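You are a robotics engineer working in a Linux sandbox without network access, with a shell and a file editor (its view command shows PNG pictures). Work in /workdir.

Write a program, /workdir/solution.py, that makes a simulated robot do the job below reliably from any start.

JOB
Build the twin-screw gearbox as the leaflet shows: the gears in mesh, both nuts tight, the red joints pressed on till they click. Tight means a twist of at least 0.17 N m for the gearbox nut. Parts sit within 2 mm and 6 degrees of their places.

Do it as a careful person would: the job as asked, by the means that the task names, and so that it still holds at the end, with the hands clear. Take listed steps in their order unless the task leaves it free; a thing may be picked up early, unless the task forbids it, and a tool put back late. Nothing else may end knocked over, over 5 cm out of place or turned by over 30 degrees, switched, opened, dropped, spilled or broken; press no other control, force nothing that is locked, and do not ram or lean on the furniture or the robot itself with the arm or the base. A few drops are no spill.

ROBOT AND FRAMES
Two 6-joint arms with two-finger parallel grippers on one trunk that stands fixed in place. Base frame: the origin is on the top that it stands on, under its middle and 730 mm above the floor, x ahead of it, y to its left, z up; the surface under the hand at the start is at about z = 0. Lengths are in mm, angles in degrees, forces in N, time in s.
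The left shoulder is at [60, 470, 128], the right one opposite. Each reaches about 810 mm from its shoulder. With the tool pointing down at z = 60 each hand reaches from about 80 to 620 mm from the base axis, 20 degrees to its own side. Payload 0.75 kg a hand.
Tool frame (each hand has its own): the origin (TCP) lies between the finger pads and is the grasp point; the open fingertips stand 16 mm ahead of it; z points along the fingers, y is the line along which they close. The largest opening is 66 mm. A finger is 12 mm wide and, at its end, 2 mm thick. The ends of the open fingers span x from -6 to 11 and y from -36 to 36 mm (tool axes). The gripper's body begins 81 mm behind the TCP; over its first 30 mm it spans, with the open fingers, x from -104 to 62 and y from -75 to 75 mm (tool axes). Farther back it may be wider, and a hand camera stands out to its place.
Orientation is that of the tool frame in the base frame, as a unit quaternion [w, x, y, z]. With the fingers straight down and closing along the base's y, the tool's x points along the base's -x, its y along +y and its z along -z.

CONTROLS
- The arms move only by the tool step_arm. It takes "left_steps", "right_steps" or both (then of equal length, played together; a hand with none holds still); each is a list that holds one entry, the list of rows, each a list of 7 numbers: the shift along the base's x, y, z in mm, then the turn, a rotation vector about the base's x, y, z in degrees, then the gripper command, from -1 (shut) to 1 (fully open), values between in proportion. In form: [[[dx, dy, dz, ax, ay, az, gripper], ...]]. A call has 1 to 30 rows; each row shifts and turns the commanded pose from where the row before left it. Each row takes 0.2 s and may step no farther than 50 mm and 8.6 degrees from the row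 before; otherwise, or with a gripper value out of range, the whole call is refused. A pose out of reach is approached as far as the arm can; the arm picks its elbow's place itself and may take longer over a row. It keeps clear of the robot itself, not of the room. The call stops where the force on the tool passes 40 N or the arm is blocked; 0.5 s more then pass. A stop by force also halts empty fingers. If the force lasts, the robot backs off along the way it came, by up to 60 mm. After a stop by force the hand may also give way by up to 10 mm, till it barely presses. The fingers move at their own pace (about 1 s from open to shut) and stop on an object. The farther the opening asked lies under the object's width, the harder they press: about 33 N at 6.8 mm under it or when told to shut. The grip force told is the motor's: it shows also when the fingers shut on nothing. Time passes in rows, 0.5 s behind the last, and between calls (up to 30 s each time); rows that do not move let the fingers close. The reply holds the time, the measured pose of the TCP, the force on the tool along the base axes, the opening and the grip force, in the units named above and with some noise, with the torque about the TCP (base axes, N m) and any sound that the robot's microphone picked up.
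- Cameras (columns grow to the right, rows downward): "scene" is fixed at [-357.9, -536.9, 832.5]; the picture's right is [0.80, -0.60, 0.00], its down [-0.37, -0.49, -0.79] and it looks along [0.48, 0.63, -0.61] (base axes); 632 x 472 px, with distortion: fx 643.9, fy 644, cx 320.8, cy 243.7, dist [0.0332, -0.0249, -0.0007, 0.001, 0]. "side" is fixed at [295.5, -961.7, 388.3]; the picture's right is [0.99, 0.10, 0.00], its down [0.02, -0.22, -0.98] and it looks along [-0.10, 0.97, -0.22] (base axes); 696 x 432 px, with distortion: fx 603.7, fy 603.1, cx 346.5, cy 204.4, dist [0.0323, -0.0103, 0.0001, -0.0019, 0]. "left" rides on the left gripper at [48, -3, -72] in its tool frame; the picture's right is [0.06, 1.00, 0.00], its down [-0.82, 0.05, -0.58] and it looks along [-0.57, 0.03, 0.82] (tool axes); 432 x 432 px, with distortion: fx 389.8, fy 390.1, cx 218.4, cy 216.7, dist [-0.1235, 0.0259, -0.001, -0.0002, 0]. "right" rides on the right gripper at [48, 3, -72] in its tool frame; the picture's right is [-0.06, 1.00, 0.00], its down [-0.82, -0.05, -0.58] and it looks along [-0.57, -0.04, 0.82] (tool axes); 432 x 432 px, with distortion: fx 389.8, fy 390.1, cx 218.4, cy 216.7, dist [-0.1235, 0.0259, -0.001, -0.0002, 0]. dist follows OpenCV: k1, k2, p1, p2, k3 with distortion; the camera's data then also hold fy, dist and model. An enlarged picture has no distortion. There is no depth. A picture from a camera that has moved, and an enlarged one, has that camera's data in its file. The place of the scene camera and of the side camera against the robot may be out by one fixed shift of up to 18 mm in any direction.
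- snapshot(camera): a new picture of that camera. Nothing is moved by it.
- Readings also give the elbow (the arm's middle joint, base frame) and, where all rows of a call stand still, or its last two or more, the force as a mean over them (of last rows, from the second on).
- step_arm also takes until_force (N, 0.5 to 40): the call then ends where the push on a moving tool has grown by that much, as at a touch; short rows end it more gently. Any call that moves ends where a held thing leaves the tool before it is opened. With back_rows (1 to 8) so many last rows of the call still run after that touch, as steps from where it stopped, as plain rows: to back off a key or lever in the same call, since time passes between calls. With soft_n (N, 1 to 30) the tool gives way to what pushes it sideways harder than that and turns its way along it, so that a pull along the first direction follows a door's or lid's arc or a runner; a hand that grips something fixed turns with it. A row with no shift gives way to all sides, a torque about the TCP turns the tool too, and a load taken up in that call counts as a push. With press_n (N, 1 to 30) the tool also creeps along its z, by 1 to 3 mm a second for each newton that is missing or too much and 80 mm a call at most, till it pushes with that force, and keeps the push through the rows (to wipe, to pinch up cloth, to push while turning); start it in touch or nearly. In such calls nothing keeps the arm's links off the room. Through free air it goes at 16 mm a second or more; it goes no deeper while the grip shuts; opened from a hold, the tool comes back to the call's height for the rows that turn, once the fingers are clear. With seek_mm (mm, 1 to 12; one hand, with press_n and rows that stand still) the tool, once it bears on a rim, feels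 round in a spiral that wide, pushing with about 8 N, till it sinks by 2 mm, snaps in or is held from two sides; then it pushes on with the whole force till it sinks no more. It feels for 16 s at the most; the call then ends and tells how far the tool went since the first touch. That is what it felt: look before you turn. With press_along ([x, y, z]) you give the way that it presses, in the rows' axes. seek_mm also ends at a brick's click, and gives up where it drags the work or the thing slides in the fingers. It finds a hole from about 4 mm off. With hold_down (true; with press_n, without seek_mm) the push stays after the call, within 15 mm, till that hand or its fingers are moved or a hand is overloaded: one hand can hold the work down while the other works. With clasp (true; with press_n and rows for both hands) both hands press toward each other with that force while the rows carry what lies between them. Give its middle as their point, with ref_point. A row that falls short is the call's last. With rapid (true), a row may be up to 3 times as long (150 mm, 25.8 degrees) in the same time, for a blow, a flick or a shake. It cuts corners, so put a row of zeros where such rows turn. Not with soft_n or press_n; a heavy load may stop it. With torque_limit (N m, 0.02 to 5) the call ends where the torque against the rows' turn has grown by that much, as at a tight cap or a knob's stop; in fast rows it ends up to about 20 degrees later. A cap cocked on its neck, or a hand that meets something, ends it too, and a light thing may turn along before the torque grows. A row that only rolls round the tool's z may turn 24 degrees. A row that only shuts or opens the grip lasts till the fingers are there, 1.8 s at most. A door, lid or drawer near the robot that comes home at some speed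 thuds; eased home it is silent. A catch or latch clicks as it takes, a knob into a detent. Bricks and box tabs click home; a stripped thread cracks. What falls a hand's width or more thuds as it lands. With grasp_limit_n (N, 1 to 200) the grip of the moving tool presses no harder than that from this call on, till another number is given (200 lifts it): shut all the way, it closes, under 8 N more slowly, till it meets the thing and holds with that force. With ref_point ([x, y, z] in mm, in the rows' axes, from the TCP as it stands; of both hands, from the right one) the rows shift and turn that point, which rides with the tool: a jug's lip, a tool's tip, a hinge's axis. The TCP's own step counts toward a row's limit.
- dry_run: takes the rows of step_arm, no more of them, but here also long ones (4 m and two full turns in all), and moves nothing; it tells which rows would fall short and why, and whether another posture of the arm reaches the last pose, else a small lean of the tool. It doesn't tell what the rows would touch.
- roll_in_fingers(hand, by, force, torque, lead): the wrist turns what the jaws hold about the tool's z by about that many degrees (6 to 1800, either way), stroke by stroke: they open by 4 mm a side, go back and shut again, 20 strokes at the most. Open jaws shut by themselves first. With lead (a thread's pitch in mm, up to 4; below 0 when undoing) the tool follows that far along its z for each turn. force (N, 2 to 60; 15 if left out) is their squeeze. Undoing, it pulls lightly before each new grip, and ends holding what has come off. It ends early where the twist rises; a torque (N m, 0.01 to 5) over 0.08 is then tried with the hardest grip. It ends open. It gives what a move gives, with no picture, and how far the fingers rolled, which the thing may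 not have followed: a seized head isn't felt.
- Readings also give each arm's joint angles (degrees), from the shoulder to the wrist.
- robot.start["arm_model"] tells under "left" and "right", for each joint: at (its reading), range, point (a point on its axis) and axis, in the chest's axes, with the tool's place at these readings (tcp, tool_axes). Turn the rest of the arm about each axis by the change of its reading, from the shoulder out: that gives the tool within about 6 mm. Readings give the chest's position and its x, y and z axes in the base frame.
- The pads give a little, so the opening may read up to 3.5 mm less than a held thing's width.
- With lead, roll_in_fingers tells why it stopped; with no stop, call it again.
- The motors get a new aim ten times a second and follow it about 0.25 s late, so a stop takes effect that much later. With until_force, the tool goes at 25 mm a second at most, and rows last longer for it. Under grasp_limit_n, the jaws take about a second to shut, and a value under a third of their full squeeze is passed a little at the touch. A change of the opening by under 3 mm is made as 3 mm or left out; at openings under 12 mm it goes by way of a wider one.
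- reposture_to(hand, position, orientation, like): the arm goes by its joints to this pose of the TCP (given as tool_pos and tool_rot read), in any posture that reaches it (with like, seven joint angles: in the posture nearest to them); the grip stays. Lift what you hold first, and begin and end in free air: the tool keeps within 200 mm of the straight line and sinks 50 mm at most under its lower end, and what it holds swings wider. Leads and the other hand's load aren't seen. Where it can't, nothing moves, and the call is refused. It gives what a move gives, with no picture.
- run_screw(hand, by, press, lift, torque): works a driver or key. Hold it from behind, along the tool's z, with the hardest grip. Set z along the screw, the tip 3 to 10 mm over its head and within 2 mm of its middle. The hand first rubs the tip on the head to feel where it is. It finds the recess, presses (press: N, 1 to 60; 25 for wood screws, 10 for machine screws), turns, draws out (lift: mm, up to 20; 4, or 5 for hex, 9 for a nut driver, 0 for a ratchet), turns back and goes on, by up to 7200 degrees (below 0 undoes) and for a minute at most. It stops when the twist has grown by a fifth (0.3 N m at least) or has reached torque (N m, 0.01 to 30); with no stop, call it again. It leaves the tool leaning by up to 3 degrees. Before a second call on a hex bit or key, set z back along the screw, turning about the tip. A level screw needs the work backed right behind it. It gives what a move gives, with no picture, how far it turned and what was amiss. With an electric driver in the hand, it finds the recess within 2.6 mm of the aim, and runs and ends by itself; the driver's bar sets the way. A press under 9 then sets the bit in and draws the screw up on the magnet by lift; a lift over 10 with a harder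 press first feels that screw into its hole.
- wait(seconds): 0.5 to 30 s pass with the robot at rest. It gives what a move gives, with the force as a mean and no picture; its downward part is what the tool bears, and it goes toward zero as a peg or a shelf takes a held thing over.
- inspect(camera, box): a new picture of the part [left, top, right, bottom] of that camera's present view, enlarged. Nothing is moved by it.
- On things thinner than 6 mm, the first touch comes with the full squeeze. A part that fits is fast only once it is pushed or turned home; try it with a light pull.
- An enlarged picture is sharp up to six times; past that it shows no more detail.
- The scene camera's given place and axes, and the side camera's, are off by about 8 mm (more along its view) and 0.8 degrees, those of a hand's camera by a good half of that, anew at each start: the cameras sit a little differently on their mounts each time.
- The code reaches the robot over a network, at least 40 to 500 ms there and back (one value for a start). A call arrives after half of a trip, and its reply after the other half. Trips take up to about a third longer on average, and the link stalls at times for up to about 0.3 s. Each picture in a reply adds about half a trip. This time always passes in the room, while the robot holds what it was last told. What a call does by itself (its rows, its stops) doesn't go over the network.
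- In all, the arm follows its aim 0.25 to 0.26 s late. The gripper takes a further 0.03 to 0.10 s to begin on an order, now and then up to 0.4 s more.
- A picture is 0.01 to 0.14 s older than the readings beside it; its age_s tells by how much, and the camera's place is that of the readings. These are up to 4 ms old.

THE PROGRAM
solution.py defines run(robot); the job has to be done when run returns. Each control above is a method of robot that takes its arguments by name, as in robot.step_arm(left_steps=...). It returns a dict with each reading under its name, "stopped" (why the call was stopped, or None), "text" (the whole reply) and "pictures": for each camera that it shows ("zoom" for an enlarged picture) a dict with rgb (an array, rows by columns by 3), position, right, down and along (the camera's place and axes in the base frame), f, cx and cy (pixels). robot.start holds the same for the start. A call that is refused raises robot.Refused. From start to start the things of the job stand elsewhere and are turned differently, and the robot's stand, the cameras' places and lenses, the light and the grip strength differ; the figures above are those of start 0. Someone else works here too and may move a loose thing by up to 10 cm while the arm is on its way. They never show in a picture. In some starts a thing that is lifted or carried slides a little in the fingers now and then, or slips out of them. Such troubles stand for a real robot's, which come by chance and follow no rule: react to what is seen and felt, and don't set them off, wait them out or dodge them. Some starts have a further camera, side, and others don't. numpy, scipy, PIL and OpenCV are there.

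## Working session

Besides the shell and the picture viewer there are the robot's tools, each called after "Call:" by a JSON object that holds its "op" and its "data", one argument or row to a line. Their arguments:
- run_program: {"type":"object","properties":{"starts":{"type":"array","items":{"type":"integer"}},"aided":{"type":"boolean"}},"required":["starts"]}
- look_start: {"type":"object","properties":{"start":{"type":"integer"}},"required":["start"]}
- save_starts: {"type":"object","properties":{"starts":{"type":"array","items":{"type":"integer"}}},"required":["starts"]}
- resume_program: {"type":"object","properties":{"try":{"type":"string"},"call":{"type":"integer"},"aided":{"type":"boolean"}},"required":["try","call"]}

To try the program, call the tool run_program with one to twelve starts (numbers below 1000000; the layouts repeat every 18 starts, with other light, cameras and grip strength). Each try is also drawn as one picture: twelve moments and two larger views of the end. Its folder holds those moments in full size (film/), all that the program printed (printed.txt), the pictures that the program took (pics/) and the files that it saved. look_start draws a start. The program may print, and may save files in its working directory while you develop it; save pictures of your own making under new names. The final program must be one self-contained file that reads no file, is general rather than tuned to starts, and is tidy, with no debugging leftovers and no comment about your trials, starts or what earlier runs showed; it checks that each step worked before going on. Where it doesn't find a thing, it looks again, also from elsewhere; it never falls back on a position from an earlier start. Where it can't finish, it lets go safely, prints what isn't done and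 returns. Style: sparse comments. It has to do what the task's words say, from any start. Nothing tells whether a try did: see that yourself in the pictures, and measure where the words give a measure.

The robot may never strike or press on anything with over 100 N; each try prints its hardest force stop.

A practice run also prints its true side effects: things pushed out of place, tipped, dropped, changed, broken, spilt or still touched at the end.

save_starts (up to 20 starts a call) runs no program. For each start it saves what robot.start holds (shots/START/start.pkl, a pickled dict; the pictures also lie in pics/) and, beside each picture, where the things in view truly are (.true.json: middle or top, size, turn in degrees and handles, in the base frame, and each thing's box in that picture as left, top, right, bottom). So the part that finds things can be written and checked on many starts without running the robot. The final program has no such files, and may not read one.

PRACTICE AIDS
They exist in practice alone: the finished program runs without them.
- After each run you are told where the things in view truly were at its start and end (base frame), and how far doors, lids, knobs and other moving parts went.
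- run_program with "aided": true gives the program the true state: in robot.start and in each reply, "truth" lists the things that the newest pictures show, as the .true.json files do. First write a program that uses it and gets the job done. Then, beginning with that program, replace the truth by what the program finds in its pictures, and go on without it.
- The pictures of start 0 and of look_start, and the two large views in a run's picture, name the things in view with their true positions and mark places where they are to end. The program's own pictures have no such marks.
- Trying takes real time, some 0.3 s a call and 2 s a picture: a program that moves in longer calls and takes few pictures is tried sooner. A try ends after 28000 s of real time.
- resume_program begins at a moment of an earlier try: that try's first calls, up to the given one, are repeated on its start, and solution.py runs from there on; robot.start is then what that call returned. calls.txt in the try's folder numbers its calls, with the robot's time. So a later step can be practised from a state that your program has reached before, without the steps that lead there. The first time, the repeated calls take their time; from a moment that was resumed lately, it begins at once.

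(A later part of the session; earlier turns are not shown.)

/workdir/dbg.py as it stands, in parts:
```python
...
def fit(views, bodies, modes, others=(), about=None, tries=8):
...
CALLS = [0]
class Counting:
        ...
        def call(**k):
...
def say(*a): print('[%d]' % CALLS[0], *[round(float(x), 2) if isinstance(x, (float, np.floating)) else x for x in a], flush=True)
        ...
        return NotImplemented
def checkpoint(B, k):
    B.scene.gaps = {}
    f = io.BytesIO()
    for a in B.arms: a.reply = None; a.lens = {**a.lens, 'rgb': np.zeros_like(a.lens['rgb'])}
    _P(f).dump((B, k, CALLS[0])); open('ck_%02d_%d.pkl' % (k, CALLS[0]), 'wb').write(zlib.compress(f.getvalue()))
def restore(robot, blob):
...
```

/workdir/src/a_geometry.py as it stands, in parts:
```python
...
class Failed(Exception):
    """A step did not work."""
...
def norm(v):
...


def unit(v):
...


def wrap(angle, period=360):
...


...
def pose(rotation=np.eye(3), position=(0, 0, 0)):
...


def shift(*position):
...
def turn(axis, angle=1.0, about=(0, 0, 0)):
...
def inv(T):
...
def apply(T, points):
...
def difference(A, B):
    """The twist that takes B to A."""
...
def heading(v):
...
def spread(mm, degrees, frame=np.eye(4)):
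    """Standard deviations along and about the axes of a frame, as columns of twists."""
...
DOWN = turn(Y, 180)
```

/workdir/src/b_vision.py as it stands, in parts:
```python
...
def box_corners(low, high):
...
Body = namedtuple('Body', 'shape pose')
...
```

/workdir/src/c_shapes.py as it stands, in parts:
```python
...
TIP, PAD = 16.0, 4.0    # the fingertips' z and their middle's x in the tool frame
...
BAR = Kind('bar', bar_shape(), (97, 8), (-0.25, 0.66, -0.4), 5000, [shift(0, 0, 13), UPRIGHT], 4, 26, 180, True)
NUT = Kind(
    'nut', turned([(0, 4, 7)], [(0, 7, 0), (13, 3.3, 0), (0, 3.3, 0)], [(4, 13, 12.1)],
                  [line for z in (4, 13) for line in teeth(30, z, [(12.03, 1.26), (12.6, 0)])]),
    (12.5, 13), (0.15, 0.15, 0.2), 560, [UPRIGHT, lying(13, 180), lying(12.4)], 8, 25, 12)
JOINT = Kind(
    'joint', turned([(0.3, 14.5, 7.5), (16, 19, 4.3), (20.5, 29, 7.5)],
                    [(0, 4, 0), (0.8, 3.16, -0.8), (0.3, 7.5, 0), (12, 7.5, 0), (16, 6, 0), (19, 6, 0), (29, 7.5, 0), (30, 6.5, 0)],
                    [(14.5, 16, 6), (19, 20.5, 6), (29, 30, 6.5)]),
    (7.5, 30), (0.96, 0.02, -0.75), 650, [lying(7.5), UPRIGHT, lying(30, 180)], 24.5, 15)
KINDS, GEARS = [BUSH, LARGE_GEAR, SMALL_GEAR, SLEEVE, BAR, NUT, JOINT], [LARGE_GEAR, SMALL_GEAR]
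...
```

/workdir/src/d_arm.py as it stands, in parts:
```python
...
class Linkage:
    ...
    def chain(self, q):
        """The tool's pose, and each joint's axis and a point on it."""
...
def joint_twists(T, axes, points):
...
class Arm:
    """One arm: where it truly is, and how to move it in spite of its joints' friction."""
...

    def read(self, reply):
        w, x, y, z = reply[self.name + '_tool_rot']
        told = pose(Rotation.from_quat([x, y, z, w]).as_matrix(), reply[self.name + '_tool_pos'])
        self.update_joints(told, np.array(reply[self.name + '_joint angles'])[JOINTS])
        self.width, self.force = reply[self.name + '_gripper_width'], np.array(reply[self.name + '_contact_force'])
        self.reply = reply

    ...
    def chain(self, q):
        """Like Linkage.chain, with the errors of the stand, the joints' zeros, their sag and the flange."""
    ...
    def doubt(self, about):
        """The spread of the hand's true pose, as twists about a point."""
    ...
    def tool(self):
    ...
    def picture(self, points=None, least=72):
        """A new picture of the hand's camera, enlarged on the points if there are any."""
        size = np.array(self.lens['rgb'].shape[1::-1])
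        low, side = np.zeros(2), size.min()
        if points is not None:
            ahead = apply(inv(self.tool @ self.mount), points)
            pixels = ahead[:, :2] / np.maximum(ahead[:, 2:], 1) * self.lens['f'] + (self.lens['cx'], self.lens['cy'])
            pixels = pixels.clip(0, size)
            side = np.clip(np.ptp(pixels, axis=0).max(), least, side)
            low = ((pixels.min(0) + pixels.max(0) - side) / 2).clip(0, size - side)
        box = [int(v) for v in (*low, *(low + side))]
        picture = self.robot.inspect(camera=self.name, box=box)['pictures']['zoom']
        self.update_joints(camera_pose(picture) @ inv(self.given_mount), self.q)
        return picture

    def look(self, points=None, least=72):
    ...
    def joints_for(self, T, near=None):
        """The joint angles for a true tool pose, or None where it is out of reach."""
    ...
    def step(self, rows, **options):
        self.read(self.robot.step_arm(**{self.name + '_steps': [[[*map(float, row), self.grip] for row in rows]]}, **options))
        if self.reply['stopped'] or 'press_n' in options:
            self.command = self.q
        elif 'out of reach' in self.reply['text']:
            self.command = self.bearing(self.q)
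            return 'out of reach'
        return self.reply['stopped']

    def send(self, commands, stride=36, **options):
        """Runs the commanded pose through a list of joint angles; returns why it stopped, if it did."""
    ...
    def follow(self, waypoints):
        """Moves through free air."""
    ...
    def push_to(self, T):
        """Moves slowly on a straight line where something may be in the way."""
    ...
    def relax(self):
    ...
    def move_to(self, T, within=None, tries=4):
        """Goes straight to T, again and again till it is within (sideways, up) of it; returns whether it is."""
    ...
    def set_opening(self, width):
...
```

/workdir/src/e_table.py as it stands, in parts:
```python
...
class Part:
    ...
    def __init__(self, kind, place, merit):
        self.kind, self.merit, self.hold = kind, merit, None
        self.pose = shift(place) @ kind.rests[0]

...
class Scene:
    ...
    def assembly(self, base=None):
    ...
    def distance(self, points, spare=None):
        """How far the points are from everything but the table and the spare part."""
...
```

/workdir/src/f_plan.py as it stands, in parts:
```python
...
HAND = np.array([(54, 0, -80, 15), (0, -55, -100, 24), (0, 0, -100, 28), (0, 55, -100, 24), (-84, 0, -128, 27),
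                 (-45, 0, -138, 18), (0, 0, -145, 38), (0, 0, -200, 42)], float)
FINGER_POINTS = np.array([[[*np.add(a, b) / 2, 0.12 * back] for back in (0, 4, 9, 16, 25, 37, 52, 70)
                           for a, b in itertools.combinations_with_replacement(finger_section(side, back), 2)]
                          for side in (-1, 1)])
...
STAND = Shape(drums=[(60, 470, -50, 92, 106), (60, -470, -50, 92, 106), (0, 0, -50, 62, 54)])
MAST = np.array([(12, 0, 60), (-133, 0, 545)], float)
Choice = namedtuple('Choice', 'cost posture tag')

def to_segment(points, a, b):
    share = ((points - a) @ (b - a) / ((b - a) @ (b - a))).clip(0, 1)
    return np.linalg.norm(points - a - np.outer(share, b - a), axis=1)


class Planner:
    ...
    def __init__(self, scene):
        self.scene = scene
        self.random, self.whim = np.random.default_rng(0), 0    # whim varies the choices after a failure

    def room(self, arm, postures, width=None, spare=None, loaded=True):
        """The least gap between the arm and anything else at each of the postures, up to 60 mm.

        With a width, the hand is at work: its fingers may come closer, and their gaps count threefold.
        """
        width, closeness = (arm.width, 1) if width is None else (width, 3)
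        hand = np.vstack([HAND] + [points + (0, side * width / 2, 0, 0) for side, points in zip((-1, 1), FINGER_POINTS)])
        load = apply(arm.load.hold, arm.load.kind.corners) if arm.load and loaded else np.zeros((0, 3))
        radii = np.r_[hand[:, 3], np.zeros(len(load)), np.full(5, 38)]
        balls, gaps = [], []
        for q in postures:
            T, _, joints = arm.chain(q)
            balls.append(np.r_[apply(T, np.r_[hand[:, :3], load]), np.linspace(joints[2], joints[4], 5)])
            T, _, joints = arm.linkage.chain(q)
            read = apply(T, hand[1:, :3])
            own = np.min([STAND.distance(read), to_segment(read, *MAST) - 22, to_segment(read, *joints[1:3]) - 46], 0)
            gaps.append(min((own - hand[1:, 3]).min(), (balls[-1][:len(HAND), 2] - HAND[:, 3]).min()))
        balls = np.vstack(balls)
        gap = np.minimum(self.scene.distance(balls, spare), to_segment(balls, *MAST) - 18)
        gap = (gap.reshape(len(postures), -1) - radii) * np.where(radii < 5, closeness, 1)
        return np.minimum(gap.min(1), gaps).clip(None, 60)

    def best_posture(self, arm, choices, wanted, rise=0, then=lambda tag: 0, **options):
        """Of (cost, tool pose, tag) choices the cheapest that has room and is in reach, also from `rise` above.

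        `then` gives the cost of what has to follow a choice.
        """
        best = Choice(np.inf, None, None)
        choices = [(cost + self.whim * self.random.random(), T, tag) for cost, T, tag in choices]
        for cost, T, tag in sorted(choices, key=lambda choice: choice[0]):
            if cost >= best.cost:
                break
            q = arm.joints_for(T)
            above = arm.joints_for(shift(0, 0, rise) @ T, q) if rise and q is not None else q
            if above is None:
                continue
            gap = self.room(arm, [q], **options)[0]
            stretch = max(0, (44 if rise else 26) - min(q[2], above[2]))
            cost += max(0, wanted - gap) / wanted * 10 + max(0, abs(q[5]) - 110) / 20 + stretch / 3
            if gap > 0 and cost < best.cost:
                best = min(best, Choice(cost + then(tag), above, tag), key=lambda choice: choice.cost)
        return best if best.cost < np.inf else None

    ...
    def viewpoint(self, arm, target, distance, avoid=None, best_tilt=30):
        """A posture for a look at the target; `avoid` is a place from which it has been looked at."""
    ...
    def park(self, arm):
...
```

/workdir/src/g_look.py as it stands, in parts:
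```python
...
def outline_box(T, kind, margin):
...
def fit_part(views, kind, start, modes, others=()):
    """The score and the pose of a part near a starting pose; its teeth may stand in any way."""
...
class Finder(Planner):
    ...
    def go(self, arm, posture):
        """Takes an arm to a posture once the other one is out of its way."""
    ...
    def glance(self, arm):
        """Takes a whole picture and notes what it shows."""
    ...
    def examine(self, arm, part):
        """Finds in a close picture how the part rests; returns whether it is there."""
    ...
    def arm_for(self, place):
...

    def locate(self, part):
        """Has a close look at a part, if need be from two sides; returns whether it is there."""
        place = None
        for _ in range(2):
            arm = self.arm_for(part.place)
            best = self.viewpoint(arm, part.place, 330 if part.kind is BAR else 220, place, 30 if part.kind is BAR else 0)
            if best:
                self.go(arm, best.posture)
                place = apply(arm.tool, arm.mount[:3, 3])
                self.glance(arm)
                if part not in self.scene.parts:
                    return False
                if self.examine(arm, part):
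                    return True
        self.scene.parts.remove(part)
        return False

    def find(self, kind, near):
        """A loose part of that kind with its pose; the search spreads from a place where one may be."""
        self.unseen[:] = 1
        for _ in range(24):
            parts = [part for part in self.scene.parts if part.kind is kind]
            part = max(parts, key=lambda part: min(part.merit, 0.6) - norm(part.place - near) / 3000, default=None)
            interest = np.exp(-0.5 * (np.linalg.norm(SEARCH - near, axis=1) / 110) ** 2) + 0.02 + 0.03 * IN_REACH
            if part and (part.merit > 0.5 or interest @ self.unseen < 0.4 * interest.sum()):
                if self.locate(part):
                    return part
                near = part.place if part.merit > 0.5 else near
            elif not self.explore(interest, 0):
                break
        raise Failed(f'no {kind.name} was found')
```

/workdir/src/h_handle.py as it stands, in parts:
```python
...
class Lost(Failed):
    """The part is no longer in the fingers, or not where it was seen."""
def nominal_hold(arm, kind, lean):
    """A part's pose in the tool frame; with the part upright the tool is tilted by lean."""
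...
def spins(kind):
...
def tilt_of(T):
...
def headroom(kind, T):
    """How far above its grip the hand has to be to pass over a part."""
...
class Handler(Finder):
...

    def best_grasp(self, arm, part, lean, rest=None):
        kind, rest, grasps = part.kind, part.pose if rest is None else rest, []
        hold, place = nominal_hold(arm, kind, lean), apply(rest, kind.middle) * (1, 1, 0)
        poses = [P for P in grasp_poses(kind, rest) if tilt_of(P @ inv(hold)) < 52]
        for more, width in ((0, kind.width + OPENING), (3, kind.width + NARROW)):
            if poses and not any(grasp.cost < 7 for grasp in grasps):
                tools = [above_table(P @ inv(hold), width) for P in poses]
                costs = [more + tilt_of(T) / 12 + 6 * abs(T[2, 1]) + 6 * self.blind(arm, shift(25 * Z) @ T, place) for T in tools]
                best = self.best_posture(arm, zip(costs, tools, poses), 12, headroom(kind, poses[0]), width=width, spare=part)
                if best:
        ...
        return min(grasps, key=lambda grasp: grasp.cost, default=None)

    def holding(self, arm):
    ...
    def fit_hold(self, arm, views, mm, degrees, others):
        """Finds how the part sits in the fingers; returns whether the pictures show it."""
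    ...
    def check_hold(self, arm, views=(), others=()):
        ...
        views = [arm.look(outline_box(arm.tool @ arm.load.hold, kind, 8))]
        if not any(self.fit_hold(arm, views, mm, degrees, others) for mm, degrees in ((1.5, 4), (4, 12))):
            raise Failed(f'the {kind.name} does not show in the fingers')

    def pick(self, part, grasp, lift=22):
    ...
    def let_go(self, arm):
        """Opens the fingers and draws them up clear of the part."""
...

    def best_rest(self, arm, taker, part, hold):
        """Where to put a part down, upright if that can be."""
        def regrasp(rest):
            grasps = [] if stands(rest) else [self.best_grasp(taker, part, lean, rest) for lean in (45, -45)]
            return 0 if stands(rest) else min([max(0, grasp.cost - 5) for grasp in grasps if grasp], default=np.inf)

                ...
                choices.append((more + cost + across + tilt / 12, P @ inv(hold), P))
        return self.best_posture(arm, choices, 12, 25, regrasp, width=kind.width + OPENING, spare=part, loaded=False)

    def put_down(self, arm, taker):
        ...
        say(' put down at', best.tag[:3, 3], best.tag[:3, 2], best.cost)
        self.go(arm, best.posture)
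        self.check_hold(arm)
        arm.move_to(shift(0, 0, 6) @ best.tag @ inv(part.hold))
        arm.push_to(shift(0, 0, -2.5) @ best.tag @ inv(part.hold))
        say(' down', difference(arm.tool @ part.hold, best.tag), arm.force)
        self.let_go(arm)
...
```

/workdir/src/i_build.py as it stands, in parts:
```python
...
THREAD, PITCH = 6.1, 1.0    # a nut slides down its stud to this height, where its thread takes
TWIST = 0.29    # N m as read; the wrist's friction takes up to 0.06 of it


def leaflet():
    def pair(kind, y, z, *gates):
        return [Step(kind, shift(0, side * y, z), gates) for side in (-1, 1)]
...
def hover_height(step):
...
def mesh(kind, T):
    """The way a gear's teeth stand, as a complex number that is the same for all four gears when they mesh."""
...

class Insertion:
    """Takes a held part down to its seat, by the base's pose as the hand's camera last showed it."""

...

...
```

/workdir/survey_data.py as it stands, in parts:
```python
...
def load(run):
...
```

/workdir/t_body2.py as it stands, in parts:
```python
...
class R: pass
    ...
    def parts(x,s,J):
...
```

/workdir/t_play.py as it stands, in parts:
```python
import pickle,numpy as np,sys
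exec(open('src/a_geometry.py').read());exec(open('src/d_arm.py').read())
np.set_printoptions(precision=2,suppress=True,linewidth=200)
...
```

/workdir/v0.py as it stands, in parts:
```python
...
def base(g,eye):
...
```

```bash
cd /workdir && cat > t_body3.py <<'E'
from logs import *
D=pickle.load(open('body.pkl','rb'))
class R: pass
r=R();r.start=pickle.load(open('shots/0/start.pkl','rb'));a=Arm(r,'left')
def own(q,width=66):
    hand = np.vstack([HAND] + [points + (0, side * width / 2, 0, 0) for side, points in zip((-1, 1), FINGER_POINTS)])
    T,_,J=a.linkage.chain(q);read=apply(T,hand[:,:3])
    g=np.array([STAND.distance(read), to_segment(read, *MAST) - 22, to_segment(read, *J[1:3]) - 46])-hand[:,3]
    return g,T
rows=[]
for m,Ts,qs,k in D:
    if not m and k and qs[k] is not None and qs[k-1] is not None:
        q=(qs[k]+qs[k-1])/2;g,T=own(q);v=(T[:3,3]-(60,470,0))*(1,1,0)
        rows.append((T[2,3],norm(v),T[:3,2]@unit(v),wrap(heading(T[:3,0])-heading(v)),g[:,1:].min(),np.unravel_index(g[:,1:].argmin(),g[:,1:].shape),g[:,0].min(),q))
for x in sorted(rows,key=lambda x:(round(x[0]),x[2])): print('z %.0f r %.0f out %.2f yaw %.0f  gap %.0f'%x[:5],[int(i) for i in x[5]],'cam %.0f'%x[6],x[7].round(0))
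q=np.array([38.44,-20.88,152.58,-3.18,53.09,37.85]);g,T=own(q,32);v=(T[:3,3]-(60,470,0))*(1,1,0)
print(T[2,3],norm(v),T[:3,2]@unit(v),wrap(heading(T[:3,0])-heading(v)),g[:,1:].min(1),g[:,0])
E
python3 t_body3.py
```

```text
z 25 r 117 out -0.50 yaw -177  gap -2 [0, 87] cam 15 [  5.  -6. 147.   1.  69.   1.]
z 25 r 131 out -0.45 yaw 155  gap -1 [0, 11] cam 20 [ 47.  -4. 145.  -8.  68.  -9.]
z 25 r 145 out -0.41 yaw 145  gap 7 [0, 11] cam 29 [ 34.  -3. 144. -11.  68. -14.]
z 25 r 138 out -0.41 yaw 145  gap 0 [0, 11] cam 24 [ 88.  -4. 145. -11.  68. -14.]
z 25 r 137 out -0.38 yaw 139  gap -2 [0, 11] cam 24 [ 88.  -5. 146. -13.  67. -16.]
z 25 r 151 out -0.30 yaw -127  gap 4 [0, 151] cam 36 [ 95.  -4. 145.  17.  66.  22.]
z 25 r 130 out -0.24 yaw -160  gap 4 [0, 111] cam 9 [  7. -17. 152.   4.  59.  12.]
z 25 r 137 out -0.24 yaw -157  gap 9 [0, 131] cam 9 [  3. -16. 151.   5.  59.  14.]
z 25 r 158 out -0.20 yaw -141  gap 11 [0, 161] cam 23 [ 30. -13. 149.   9.  57.  24.]
z 25 r 137 out -0.00 yaw -173  gap 6 [0, 157] cam -2 [ 79. -28. 159.   0.  49.   7.]
z 25 r 137 out -0.00 yaw -163  gap -0 [0, 157] cam -2 [105. -28. 159.   0.  49.  17.]
z 25 r 151 out 0.00 yaw -153  gap 3 [0, 161] cam -2 [ 18. -25. 157.   0.  48.  27.]
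z 25 r 172 out 0.00 yaw 67  gap -4 [0, 86] cam 80 [   4.  -20.  153.   -0.   47. -113.]
z 25 r 172 out 0.00 yaw -99  gap -2 [0, 161] cam 53 [-10. -20. 153.   0.  47.  81.]
z 25 r 172 out 0.00 yaw -88  gap 0 [0, 163] cam 62 [ 46. -20. 153.   0.  47.  92.]
z 25 r 172 out 0.00 yaw -58  gap -2 [0, 166] cam 86 [ 98. -20. 153.   0.  47. 122.]
z 25 r 172 out 0.00 yaw 128  gap 1 [0, 81] cam 27 [ 53. -20. 153.  -0.  47. -52.]
z 25 r 172 out 0.00 yaw -132  gap 4 [0, 161] cam 24 [ 70. -20. 153.   0.  47.  48.]
z 25 r 172 out 0.00 yaw -94  gap 0 [0, 163] cam 58 [109. -20. 153.   0.  47.  86.]
z 25 r 172 out 0.00 yaw 101  gap -3 [0, 81] cam 51 [ 94. -20. 153.  -0.  47. -79.]
z 25 r 172 out 0.00 yaw 126  gap 0 [0, 81] cam 28 [ 90. -20. 153.  -0.  47. -54.]
z 25 r 179 out 0.00 yaw 58  gap 5 [0, 86] cam 93 [  51.  -18.  152.   -0.   46. -122.]
z 25 r 179 out 0.00 yaw 124  gap 6 [0, 81] cam 36 [-18. -18. 152.  -0.  46. -56.]
z 25 r 179 out 0.00 yaw -113  gap 3 [0, 161] cam 47 [ 52. -18. 152.   0.  46.  67.]
z 25 r 165 out 0.00 yaw -56  gap -8 [0, 166] cam 80 [ 67. -21. 154.   0.  47. 124.]
z 25 r 165 out 0.00 yaw -134  gap -1 [0, 161] cam 15 [ 17. -21. 154.   0.  47.  45.]
z 25 r 165 out 0.00 yaw 113  gap -11 [0, 81] cam 33 [ 70. -21. 154.  -0.  47. -67.]
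z 25 r 158 out 0.00 yaw -130  gap -11 [0, 161] cam 13 [ 84. -23. 156.   0.  48.  50.]
z 25 r 172 out 0.00 yaw -89  gap 1 [0, 161] cam 59 [  1. -17. 153.  19.  50.  61.]
z 25 r 179 out 0.12 yaw -62  gap -3 [0, 166] cam 78 [ 85. -21. 156.  21.  44.  86.]
z 25 r 186 out 0.15 yaw -54  gap 5 [0, 166] cam 88 [ 30. -21. 156.  21.  42.  95.]
z 40 r 124 out -0.50 yaw -176  gap 4 [0, 87] cam 31 [ 40.  -8. 145.   1.  73.   1.]
z 40 r 124 out -0.49 yaw 169  gap -0 [0, 7] cam 31 [129.  -8. 145.  -3.  73.  -4.]
z 40 r 145 out -0.40 yaw 142  gap 6 [0, 11] cam 40 [ 42.  -6. 143. -12.  71. -16.]
z 40 r 158 out -0.30 yaw 126  gap 11 [0, 71] cam 51 [ 35.  -6. 143. -17.  70. -24.]
z 40 r 130 out -0.00 yaw 166  gap -1 [0, 67] cam 13 [ 48. -33. 158.  -0.  55. -14.]
z 40 r 172 out 0.00 yaw -75  gap -0 [0, 166] cam 77 [122. -23. 152.   0.  51. 105.]
z 40 r 172 out 0.00 yaw -83  gap -0 [0, 166] cam 70 [ 62. -23. 152.   0.  51.  97.]
z 40 r 172 out 0.00 yaw 107  gap -0 [0, 81] cam 50 [ 16. -23. 152.  -0.  51. -73.]
z 40 r 172 out 0.00 yaw 102  gap -0 [0, 81] cam 54 [ -3. -23. 152.  -0.  51. -78.]
z 40 r 172 out 0.00 yaw -127  gap 1 [0, 161] cam 34 [  4. -23. 152.   0.  51.  53.]
z 40 r 172 out 0.00 yaw -81  gap -0 [0, 166] cam 73 [ 50. -23. 152.   0.  51.  99.]
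z 40 r 172 out 0.00 yaw -58  gap -0 [0, 166] cam 89 [ 49. -23. 152.   0.  51. 122.]
z 40 r 172 out 0.00 yaw -82  gap -0 [0, 166] cam 71 [ 22. -23. 152.   0.  51.  98.]
z 40 r 172 out 0.00 yaw -52  gap 2 [0, 166] cam 93 [-16. -23. 152.   0.  51. 128.]
z 40 r 137 out 0.00 yaw 172  gap 6 [0, 77] cam 13 [  4. -32. 157.  -0.  54.  -8.]
z 40 r 137 out 0.00 yaw -158  gap -0 [0, 161] cam 13 [ 89. -31. 157.   0.  54.  22.]
z 40 r 165 out 0.00 yaw -90  gap -0 [0, 166] cam 59 [ 87. -24. 153.   0.  52.  90.]
z 40 r 165 out 0.00 yaw 137  gap 1 [0, 81] cam 23 [ 46. -24. 153.  -0.  52. -43.]
z 40 r 165 out 0.00 yaw -53  gap -0 [0, 166] cam 85 [ 79. -24. 153.   0.  52. 127.]
z 40 r 165 out 0.00 yaw -56  gap -0 [0, 166] cam 84 [ 76. -24. 153.   0.  52. 124.]
z 40 r 158 out 0.00 yaw 147  gap 3 [0, 81] cam 15 [ 98. -26. 154.  -0.  52. -33.]
z 40 r 179 out 0.10 yaw -67  gap -2 [0, 166] cam 81 [ 49. -23. 153.  20.  50.  83.]
z 40 r 179 out 0.12 yaw -63  gap -3 [0, 166] cam 83 [ 86. -24. 154.  20.  49.  87.]
z 40 r 179 out 0.14 yaw 106  gap 0 [0, 81] cam 55 [ -31.  -16.  153.   35.   57. -129.]
z 40 r 193 out 0.28 yaw -124  gap 6 [0, 161] cam 40 [ 68. -20. 156. -41.  50. 115.]
z 80 r 123 out -0.50 yaw -173  gap 2 [0, 87] cam 58 [ 66. -14. 141.   2.  83.   3.]
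z 80 r 130 out -0.49 yaw 166  gap 5 [0, 7] cam 64 [ -2. -13. 140.  -4.  83.  -6.]
z 80 r 137 out -0.46 yaw -156  gap 6 [0, 91] cam 71 [ 97. -13. 140.   7.  82.  11.]
z 80 r 144 out -0.37 yaw -137  gap 4 [0, 101] cam 76 [ -0. -13. 140.  13.  81.  20.]
z 80 r 151 out -0.32 yaw 130  gap 8 [0, 41] cam 79 [130. -13. 140. -15.  80. -24.]
z 80 r 123 out -0.26 yaw 173  gap 5 [0, 7] cam 40 [127. -27. 147.  -1.  75.  -5.]
z 80 r 130 out -0.24 yaw 157  gap 2 [0, 51] cam 49 [131. -26. 147.  -4.  74. -15.]
z 80 r 137 out -0.24 yaw -155  gap 7 [0, 131] cam 56 [ -5. -25. 145.   5.  74.  16.]
z 80 r 151 out -0.16 yaw 129  gap 4 [0, 51] cam 69 [125. -24. 145. -10.  71. -35.]
z 80 r 158 out -0.04 yaw -80  gap 6 [0, 136] cam 79 [ -3. -28. 147. -14.  68. 123.]
z 80 r 158 out -0.02 yaw 86  gap 6 [0, 56] cam 75 [ -25.  -29.  148.   15.   67. -119.]
z 80 r 158 out 0.00 yaw -81  gap 6 [0, 136] cam 82 [ 95. -32. 149.   0.  64.  99.]
z 80 r 158 out 0.00 yaw 92  gap 7 [0, 53] cam 75 [ -8. -32. 149.  -0.  64. -88.]
z 80 r 158 out 0.00 yaw -92  gap 7 [0, 133] cam 75 [ 13. -32. 149.   0.  64.  88.]
z 80 r 151 out 0.00 yaw -73  gap -1 [0, 136] cam 82 [  5. -34. 150.   0.  64. 107.]
z 80 r 144 out 0.00 yaw 141  gap 1 [0, 51] cam 52 [  8. -36. 151.  -0.  65. -39.]
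z 80 r 144 out 0.00 yaw -69  gap -4 [0, 136] cam 79 [ 73. -36. 151.   0.  65. 111.]
z 80 r 144 out 0.00 yaw -53  gap -2 [0, 136] cam 87 [ -6. -36. 151.   0.  65. 127.]
z 80 r 137 out 0.00 yaw -127  gap -8 [0, 121] cam 53 [ 84. -38. 152.   0.  66.  53.]
z 80 r 137 out 0.00 yaw 148  gap -1 [0, 51] cam 40 [ 39. -38. 152.  -0.  66. -32.]
z 80 r 130 out 0.00 yaw 160  gap 2 [0, 51] cam 27 [ 43. -40. 153.  -0.  67. -20.]
z 80 r 158 out 0.05 yaw 96  gap 0 [0, 61] cam 58 [  33.  -24.  149.   28.   72. -131.]
z 80 r 151 out 0.08 yaw -73  gap -2 [0, 136] cam 83 [-10. -35. 152.  17.  65.  80.]
z 80 r 158 out 0.15 yaw -73  gap -2 [0, 146] cam 85 [-27. -28. 152.  30.  70.  56.]
z 150 r 81 out -0.15 yaw 108  gap -0 [2, 21] cam 58 [128. -39. 144. -16. 101. -32.]
z 150 r 81 out -0.15 yaw 107  gap -0 [2, 21] cam 58 [ 85. -39. 144. -16. 101. -32.]
z 150 r 88 out -0.06 yaw 97  gap 6 [2, 43] cam 66 [ 96. -41. 144. -18. 100. -38.]
31.158925561204512 156.56574169247605 -0.07945297399423883 -147.29279540729135 [ 10.09 322.41  71.32] [ 11.45 361.78  61.95]
```

```bash
cd /workdir && python3 - <<'E'
p='src/f_plan.py';s=open(p).read()
s=s.replace('''def to_segment(points, a, b):''','''def hand_balls(width):
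    return np.vstack([HAND] + [points + (0, side * width / 2, 0, 0) for side, points in zip((-1, 1), FINGER_POINTS)])


def to_segment(points, a, b):''')
s=s.replace('''        hand = np.vstack([HAND] + [points + (0, side * width / 2, 0, 0) for side, points in zip((-1, 1), FINGER_POINTS)])
''','''        hand, open_hand = hand_balls(width), hand_balls(66)[1:]
''')
s=s.replace("read = apply(T, hand[1:, :3])","read = apply(T, open_hand[:, :3])")
s=s.replace("gaps.append(min((own - hand[1:, 3]).min(), ","gaps.append(min((own - open_hand[:, 3]).min() - 5, ")
s=s.replace("rise=0, then=lambda tag: 0, **options):","rise=0, then=lambda tag: 0, limit=np.inf, **options):")
s=s.replace("`then` gives the cost of what has to follow a choice.","`then` gives the cost of what has to follow a choice; none that costs `limit` or more is taken.")
s=s.replace("best = Choice(np.inf, None, None)","best = Choice(limit, None, None)")
s=s.replace("return best if best.cost < np.inf else None","return best if best.cost < limit else None")
s=s.replace("stretch = max(0, (44 if rise else 26) - min(q[2], above[2]))","stretch = max(0, 47 - q[2], 38 - above[2]) * 1.5 if rise else max(0, 26 - q[2])")
open(p,'w').write(s)

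p='src/d_arm.py';s=open(p).read()
s=s.replace('''        picture = self.robot.inspect(camera=self.name, box=box)['pictures']['zoom']
''','''        picture = self.call('inspect', camera=self.name, box=box)['pictures']['zoom']
''')
s=s.replace('''        self.read(self.robot.step_arm(**{self.name + '_steps': [[[*map(float, row), self.grip] for row in rows]]}, **options))
''','''        self.read(self.call('step_arm', **{self.name + '_steps': [[[*map(float, row), self.grip] for row in rows]]}, **options))
''')
s=s.replace('''    def read(self, reply):''','''    def call(self, control, **arguments):
        try:
            return getattr(self.robot, control)(**arguments)
        except self.robot.Refused as refusal:
            raise Failed(f'{control} was refused: {refusal}') from None

    def read(self, reply):''')
open(p,'w').write(s)

p='src/g_look.py';s=open(p).read()
a=s.index('    def locate(');b=s.index('    def find(')
s=s[:a]+'''    def look_at(self, target, distance, avoid=None, best_tilt=30):
        """Has a glance at a place on the table; returns the arm that took it, if one could."""
        first = self.arm_for(target)
        for arm in sorted(self.arms, key=lambda arm: arm is not first):
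            best = self.viewpoint(arm, target, distance, avoid, best_tilt)
            if best:
                self.go(arm, best.posture)
                self.glance(arm)
                return arm
        return None

    def locate(self, part):
        """Has a close look at a part, if need be from two sides; returns whether it is there."""
        eye = None
        for _ in range(2):
            arm = self.look_at(part.place, 330 if part.kind is BAR else 220, eye, 30 if part.kind is BAR else 0)
            if part not in self.scene.parts:
                return False
            if arm and self.examine(arm, part):
                return True
            eye = arm and apply(arm.tool, arm.mount[:3, 3])
        self.scene.parts.remove(part)
        return False

'''+s[b:]
s=s.replace("min(part.merit, 0.6) - norm(part.place - near) / 3000","min(part.merit, 0.6) - norm(part.place - near) / 3000 - part.troubles / 12")
open(p,'w').write(s)

p='src/e_table.py';s=open(p).read()
s=s.replace("self.kind, self.merit, self.hold = kind, merit, None","self.kind, self.merit, self.hold, self.troubles = kind, merit, None, 0")
open(p,'w').write(s)

p='src/h_handle.py';s=open(p).read()
s=s.replace("def best_grasp(self, arm, part, lean, rest=None):","def best_grasp(self, arm, part, lean, limit=np.inf, rest=None):")
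s=s.replace("headroom(kind, poses[0]), width=width, spare=part)","headroom(kind, poses[0]), limit=limit, width=width, spare=part)")
s=s.replace("self.best_grasp(taker, part, lean, rest) for","self.best_grasp(taker, part, lean, 12, rest) for")
s=s.replace("def best_rest(self, arm, taker, part, hold):","def best_rest(self, arm, taker, part, hold, limit=np.inf):")
s=s.replace("12, 25, regrasp, width","12, 25, regrasp, limit, width")
s=s.replace("for mm, degrees in ((1.5, 4), (4, 12))):","for mm, degrees in ((1.5, 4), (4, 12), (6, 28))):")
s=s.replace('''        self.go(arm, best.posture)
        self.check_hold(arm)
        arm.move_to(shift(0, 0, 6)''','''        self.go(arm, best.posture)
        if not self.holding(arm):
            raise Lost(f'the {part.kind.name} is not in the fingers')
        self.fit_hold(arm, [arm.look(outline_box(arm.tool @ part.hold, part.kind, 8))], 3, 8, ())
        arm.move_to(shift(0, 0, 6)''')
open(p,'w').write(s)

p='src/i_build.py';s=open(p).read()
a=s.index('class Insertion:')
s=s[:a]+'''class Site:
    """Work at one seat, by the base's pose as the hand's camera last showed it."""

    def __init__(self, builder, arm, step, seat, hold):
        self.builder, self.scene, self.arm, self.hold = builder, builder.scene, arm, hold
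        self.kind, self.gates, self.seat, self.base = step.kind, step.gates, seat, builder.scene.base
        self.hover, self.sighted = hover_height(step), False

    def part_at(self, height):
        return self.base @ shift(0, 0, height) @ self.seat

    def tool_at(self, height):
        return self.part_at(height) @ inv(self.hold)

    @property
    def error(self):
        """How far the part, where the fingers have it, is from its seat."""
        return difference(inv(self.base) @ self.arm.tool @ self.hold, self.seat)

    def sight_base(self, views, part):
        place = self.part_at(0)[:3, 3]
        modes = spread(0.6, 0.12) if self.sighted else self.arm.doubt(place)
        seen = fit(views, self.scene.assembly(self.base), modes, [Body(self.kind.shape, part)], place, tries=12)
        say('  base', seen.score, seen.count, difference(seen.motion @ self.base @ self.seat, self.base @ self.seat))
        if seen.score > 0.42 and seen.count > 60:
            self.base, self.sighted = seen.motion @ self.base, True
        elif not self.sighted:
            raise Failed('the base does not show')

    def measure(self, *heights):
        """The part's pose near one of these heights over its seat, as a picture shows it."""
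        around = np.r_[outline_box(self.part_at(0), self.kind, 22), outline_box(self.part_at(max(heights)), self.kind, 8)]
        views = [self.arm.look(around)] + ([] if self.sighted else [self.arm.look()])
        self.sight_base(views, self.part_at(heights[0]))
        best = 0, None
        for height in heights:
            if best[0] < 0.6:
                modes = spread((0.4, 0.4, 2), (1, 1, 0.5)) if height < 8 else spread((1, 1, 3), (4, 4, 0.5))
                found = fit_part(views[:1], self.kind, self.part_at(height), modes, self.scene.assembly(self.base))
                say('  measured', height, found[0], difference(found[1], self.part_at(0)))
                best = max(best, found, key=lambda f: f[0])
        if best[0] < 0.4:
            raise Lost(f'the {self.kind.name} does not show at its place')
        return best[1]

    def height(self, T):
        return apply(inv(self.part_at(0)) @ T, np.zeros(3))[2]


class Insertion(Site):
    """Takes a held part down to its seat and leaves it there."""

    def __init__(self, builder, arm, step, seat):
        super().__init__(builder, arm, step, seat, arm.load.hold)
        self.part, self.stop = arm.load, STOPS.get(step.kind, 0)

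    def sight(self):
        """Looks at the held part and the base together."""
        arm, part, mouth = self.arm, self.part, self.part_at(self.gates[0])[:3, 3]
        views = [arm.look()] if self.kind is BAR or not self.sighted else []
        if self.kind is not BAR:
            views.append(arm.look(np.r_[outline_box(arm.tool @ part.hold, self.kind, 4), mouth + box_corners((-20,) * 3, (20, 20, 0))]))
        self.builder.check_hold(arm, views[-1:], self.scene.assembly(self.base))
        slid, self.hold = difference(part.hold, self.hold), part.hold
        say('  hold', slid)
        if norm(slid[:3]) > 4 or norm(slid[3:5]) > 6:
            raise Failed(f'the {self.kind.name} slid in the fingers')
        self.sight_base(views, arm.tool @ part.hold)
        if self.kind in GEARS:
            self.match_teeth(views)

    def match_teeth(self, views):
        """Turns the seat so that the gear's teeth fall between those of the gears that are in place."""
        wanted, others = 0, [Body(self.kind.shape, self.arm.tool @ self.hold)] + self.scene.assembly(self.base)
        for kind, T in self.scene.mounted:
            if kind in GEARS:
                score, seen = fit_part(views, kind, self.base @ T, spread(0.25, 0), others)
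                say('  teeth', kind.name, score, difference(seen, self.base @ T))
                if score > 0.35:
                    T[:3, :3] = turn(Z, heading((inv(self.base) @ seen)[:3, 0]))[:3, :3]
                wanted += mesh(kind, T)[0] / (T[1, 3] - self.seat[1, 3]) ** 2
        own, sense = mesh(self.kind, self.seat)
        self.seat = self.seat @ turn(Z, sense * np.angle(wanted / own) / (2 * np.pi) * self.kind.period)

    def line_up(self):
        self.arm.move_to(self.tool_at(self.hover - 7))
        self.sight()
        self.arm.move_to(self.tool_at(self.gates[0] + 2.5), (0.7, 2.5), 6)
        say('  line', self.error - (0, 0, self.gates[0], 0, 0, 0))

    def seek(self):
        self.arm.step([np.zeros(6)] * 2, press_n=6, seek_mm=3, press_along=[0, 0, -1])
        say('  seek', self.error, self.arm.force, self.arm.reply['stopped'])

    def lower(self):
        """Returns whether the part has gone past all its gates."""
        for gate in self.gates:
            if self.error[2] > gate - 3:
                self.arm.push_to(self.tool_at(gate - 5))
                say('  gate', gate, self.error, self.arm.force)
            if self.error[2] > gate - 2.5:
                self.seek()
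            if self.error[2] > gate - 2.5 or not self.builder.holding(self.arm):
                return False
            self.base = shift(*apply(pose(self.base[:3, :3]), self.error[:3] * (1, 1, 0))) @ self.base
        for beyond in (2, 3):
            if self.error[2] > self.stop + 1:
                self.arm.push_to(self.tool_at(self.stop - beyond))
                say('  seat', self.error, self.arm.force, self.arm.width)
        return True

    def retake(self, T):
        """Shuts the fingers again on a part that has stuck on its way."""
        target = shift(apply(T, self.kind.middle) - apply(self.part_at(0), self.kind.middle)) @ self.tool_at(0)
        self.arm.move_to(target, (1.5, 1.5))
        self.arm.set_opening(0)
        self.arm.load = self.part

    def run(self):
        self.sight()
        for _ in range(3):
            self.line_up()
            through = self.lower()
            self.sight()
            say('  seen', self.error)
            if through and self.error[2] < min(self.stop + 3, self.gates[-1] - 3):
                self.builder.let_go(self.arm)
                T = self.measure(self.stop, self.stop + 4, *self.gates)
                if self.height(T) < self.stop + 1.8:
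                    return
                self.retake(T)
            self.arm.move_to(self.tool_at(self.hover))
        raise Failed(f'the {self.kind.name} does not go in')


class Tightening(Site):
    """Runs a nut down its stud with the wrist, stroke by stroke."""

    def twist(self):
        return -np.array(self.arm.reply[self.arm.name + '_ft_torque']) @ self.arm.tool[:3, 2]

    def regrip(self, height):
        """Winds the wrist back and shuts the fingers on the nut, with the wrist's axis on the stud's."""
        arm = self.arm
        arm.follow([np.r_[arm.q[:5], STROKE]])
        self.seat = self.seat @ turn(Z, heading((inv(self.part_at(0)) @ arm.tool @ self.hold)[:3, 0]))
        if norm(self.error[:2]) > 0.8 or abs(self.error[2] - height + 0.7) > 1.2:
            arm.move_to(self.tool_at(height - 0.7), (0.8, 1.2), 6)
        arm.set_opening(0)
        say('  regrip', self.error - (0, 0, height, 0, 0, 0), arm.width)
        if not -4 < arm.width - NUT.width < 2:
            raise Failed('the fingers missed the nut')

    def roll(self, angle, pace, sink):
        """Turns the wrist alone, following the thread; returns whether the twist stopped it."""
        arm = self.arm
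        rates = joint_twists(*arm.linkage.chain(arm.command))
        goal = arm.command + np.linalg.solve(rates, [0, 0, -angle / 360 * PITCH - sink, 0, 0, 0]) - np.eye(6)[5] * angle
        return arm.send(list(np.linspace(arm.command, goal, int(angle / pace) + 2)[1:]), torque_limit=0.15)

    def stands_twist(self):
        """Winds the wrist on degree by degree; returns whether the nut stays put against the full twist."""
        twists = []
        while len(twists) < 10:
            self.arm.send([self.arm.command - np.eye(6)[5] * (1 if len(twists) < 2 or twists[-1] < TWIST else 0)])
            twists.append(self.twist())
            if len(twists) > 1 and min(twists[-2:]) > TWIST:
                break
        say('  twists', np.array(twists), self.arm.q[5])
        return min(twists[-2:]) > TWIST or min(twists[-5:]) > TWIST - 0.05

    def run(self):
        arm, tight = self.arm, False
        height = self.height(self.measure(THREAD, 3, 0))
        height = THREAD if height > THREAD - 1.5 else height - 0.5
        for stroke in range(12):
            self.regrip(max(height, 0))
            sink = 2.0 * (stroke == 0)
            while arm.q[5] > 10 - STROKE and not tight:
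                before, free = arm.q[5], (height - 0.6) / PITCH * 360
                fast = free > 20
                stopped = self.roll(min(before + STROKE, free) if fast else before + STROKE, 6.9 if fast else 2, sink)
                height, sink = height - (before - arm.q[5]) / 360 * PITCH, 0
                say('  rolled', height, arm.q[5], self.error[:3], arm.force, self.twist(), arm.width)
                tight = stopped and self.stands_twist()
            arm.relax()
            arm.set_opening(NUT.width + 11)
            if tight:
                break
        arm.move_to(shift(0, 0, 24) @ arm.tool)
        if self.height(self.measure(0, 3, THREAD)) > 1.8 or not tight:
            raise Failed('the nut is not tight')


class Pressing(Site):
    """Presses a joint home with the shut fingertips."""

    def run(self):
        arm = self.arm
        height = self.height(self.measure(STOPS[JOINT], 0))
        arm.set_opening(0)
        arm.move_to(self.tool_at(height + 4), (1, 2))
        for force in (10, 20, 30):
            arm.step([np.zeros(6)] * 8, press_n=force, press_along=[0, 0, -1])
            say('  press', self.error, arm.force, arm.reply['stopped'], '|', [l for l in arm.reply['text'].split('\\n') if not l.startswith(('left_', 'right_', 'chest'))], list(arm.reply))
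        arm.move_to(self.tool_at(self.hover))
        arm.set_opening(30)
        self.measure(0, 3)


class Builder(Handler):
    def __init__(self, robot):
        super().__init__(robot)
        self.clue = None    # where the part that is wanted was last seen

    def best_seating(self, arm, step, hold, width):
        choices = []
        for spin in spins(step.kind):
            seat = step.seat @ turn(Z, spin)
            T = self.scene.base @ seat @ inv(hold)
            inward = T[:3, 0] @ self.scene.base[:3, 1] * np.sign(seat[1, 3])
            choices.append((1 + tilt_of(T) / 6 - inward + (arm is self.right), T, seat))
        return self.best_posture(arm, choices, 6, hover_height(step), width=width, loaded=False)

    def seatings(self, step, holds, width):
        """For each arm and each of the holds that reach the seat a Seating, the cheapest first."""
        found = [Seating(*best, arm, lean, hold) for arm in self.arms for lean, hold in holds(arm)
                 for best in [self.best_seating(arm, step, hold, width)] if best]
        if not found:
            raise Failed(f'no hand reaches the place of the {step.kind.name}')
        return sorted(found, key=lambda seating: seating.cost)

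    def ways_in(self, step):
        leans = [0] if step.kind is NUT else [0, 10, -10, 20, -20, 30, -30, 45, -45]
        return self.seatings(step, lambda arm: [(lean, nominal_hold(arm, step.kind, lean)) for lean in leans], step.kind.width + 10)

    def plan(self, part, ways, detour):
        """The best grasp, and whether it leads straight to the seat or to another place on the table."""
        least, plan = np.inf, None
        for way in ways:
            grasp = self.best_grasp(way.arm, part, way.lean, least - way.cost)
            if grasp:
                least, plan = way.cost + grasp.cost, (grasp, True)
        cost, taker = ways[0].cost + detour, ways[0].arm
        for lean, arm in itertools.product(sorted(range(-135, 136, 15), key=abs), self.arms):
            grasp = self.best_grasp(arm, part, lean, least - cost)
            rest = grasp and self.best_rest(arm, taker, part, grasp.hold, least - cost - grasp.cost)
            if rest:
                least, plan = cost + grasp.cost + rest.cost, (grasp, False)
        if not plan:
            raise Failed(f'the {part.kind.name} cannot be grasped')
        say(part.kind.name, part.place, part.pose[:3, 2], plan[0].arm.name, 'direct' if plan[1] else 'MOVE', least, plan[0].cost, 'lean', wrap(heading(plan[0].hold[[2, 0], 2]) - 180), plan[0].posture)
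        return plan

    def mount(self, step):
        """Gets a part into a hand, by way of a better place on the table if need be, and puts it in."""
        ways, direct = self.ways_in(step), self.failures % 2 == 1
        for moves in range(4):
            if not self.working.load:
                part = self.find(step.kind, ways[0].arm.shoulder * (1, 0.55, 0) + 200 * X if self.clue is None else self.clue)
                self.clue, part.troubles = part.place, part.troubles + 1
                grasp, direct = self.plan(part, ways, 6 + 10 * moves + 6 * (step.kind is JOINT))
                self.pick(part, grasp)
                part.troubles -= 1
            arm, part = self.working, self.working.load
            best = direct and self.best_seating(arm, step, part.hold, step.kind.width + 10)
            if best:
                say(' insert', best.cost, best.posture)
                self.go(arm, best.posture)
                self.clue, insertion = None, Insertion(self, arm, step, best.tag)
                insertion.run()
                return insertion.seat
            self.put_down(arm, ways[0].arm)
            self.clue = part.place
        raise Failed(f'the {step.kind.name} cannot be taken the right way up')

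    def work_at(self, step, way, work):
        self.go(way.arm, way.posture)
        work(self, way.arm, step, way.seat, way.hold).run()

    def tighten(self, step):
        way = self.ways_in(step)[0]
        way.arm.set_opening(NUT.width + 11)
        self.work_at(step, way, Tightening)

    def press(self, step):
        holds = [(lean, shift(PAD, 0, TIP) @ turn(Y, -lean) @ inv(DOWN) @ shift(0, 0, -JOINT.height)) for lean in (0, 10, -10, 20, -20)]
        self.work_at(step, self.seatings(step, lambda arm: holds, 30)[0], Pressing)

    def recover(self):
        """Gets the hand free after a failure, and looks for what it may have lost."""
        arm = self.working
        arm.relax()
        lost = arm.load and not self.holding(arm)
        place = arm.tool[:3, 3] * (1, 1, 0)
        if lost:
            arm.load = None
        if not arm.load and arm.width < 30:
            arm.set_opening(arm.width + 11)
        for rise in (60, 40, 20):
            if place @ place > 0 and arm.tool[2, 3] < 190 and arm.joints_for(shift(0, 0, rise) @ arm.tool, arm.q) is not None:
                arm.move_to(shift(0, 0, rise) @ arm.tool)
                break
        if lost:
            self.clue = place
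            self.look_at(place, 330)

    def persist(self, action, *arguments):
        for self.failures in range(7):
            try:
                if self.failures:
                    self.recover()
                return action(*arguments)
            except Failed as failure:
                print(f'Attempt {self.failures + 1}: {failure}.')
                say('FAILED', failure)
                reason = str(failure)
        raise Failed(reason)

    def build(self, step):
        seat = self.persist(self.mount, step)
        if step.kind in STOPS:
            checkpoint(self, 'fin', step)
            self.persist(self.tighten if step.kind is NUT else self.press, step)
        self.scene.mounted.append((step.kind, seat))


'''
s=s.replace('''TWIST = 0.29    # N m as read; the wrist's friction takes up to 0.06 of it
''','''TWIST = 0.29    # N m as read; the wrist's friction takes up to 0.06 of it
STROKE = 155    # the wrist turns a nut from this angle to its negative
STOPS = {NUT: THREAD, JOINT: 3.0}    # how high these stand over their seats before they are screwed or pressed
Seating = namedtuple('Seating', 'cost posture seat arm lean hold')
''')
open(p,'w').write(s)
p='src/f_plan.py';s=open(p).read()
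s=s.replace("self.random, self.whim = np.random.default_rng(0), 0    # whim varies the choices after a failure","self.random, self.failures = np.random.default_rng(0), 0    # after failures the choices are varied")
s=s.replace("cost + self.whim * self.random.random()","cost + 1.5 * self.failures * self.random.random()")
open(p,'w').write(s)
E
cat > exp3.py <<'E'


def experiment(robot):
    if 'BLOB' in globals(): B,k0=restore(robot,BLOB)
    else:
        B=Builder(robot);B.persist(B.survey);k0=0
    for k,step in list(enumerate(leaflet()))[int(k0):]:
        K[0]=k
        if k0==k+.5:
            B.persist(B.tighten if step.kind is NUT else B.press, step);B.scene.mounted.append((step.kind,step.seat));continue
        checkpoint(B,k)
        B.build(step)
    B.park(B.working)
E
python3 - <<'E'
p='/workdir/dbg.py';s=open(p).read()
s=s.replace("def checkpoint(B, k):\n","K = [0]\ndef checkpoint(B, k, step=None):\n    if k == 'fin': k = K[0] + .5\n")
s=s.replace("'ck_%02d_%d.pkl' % (k, CALLS[0])","'ck_%04.1f_%d.pkl' % (k, CALLS[0])")
open(p,'w').write(s)
E
./mk.sh exp3.py dbg.py
```

```text
(no output)
```

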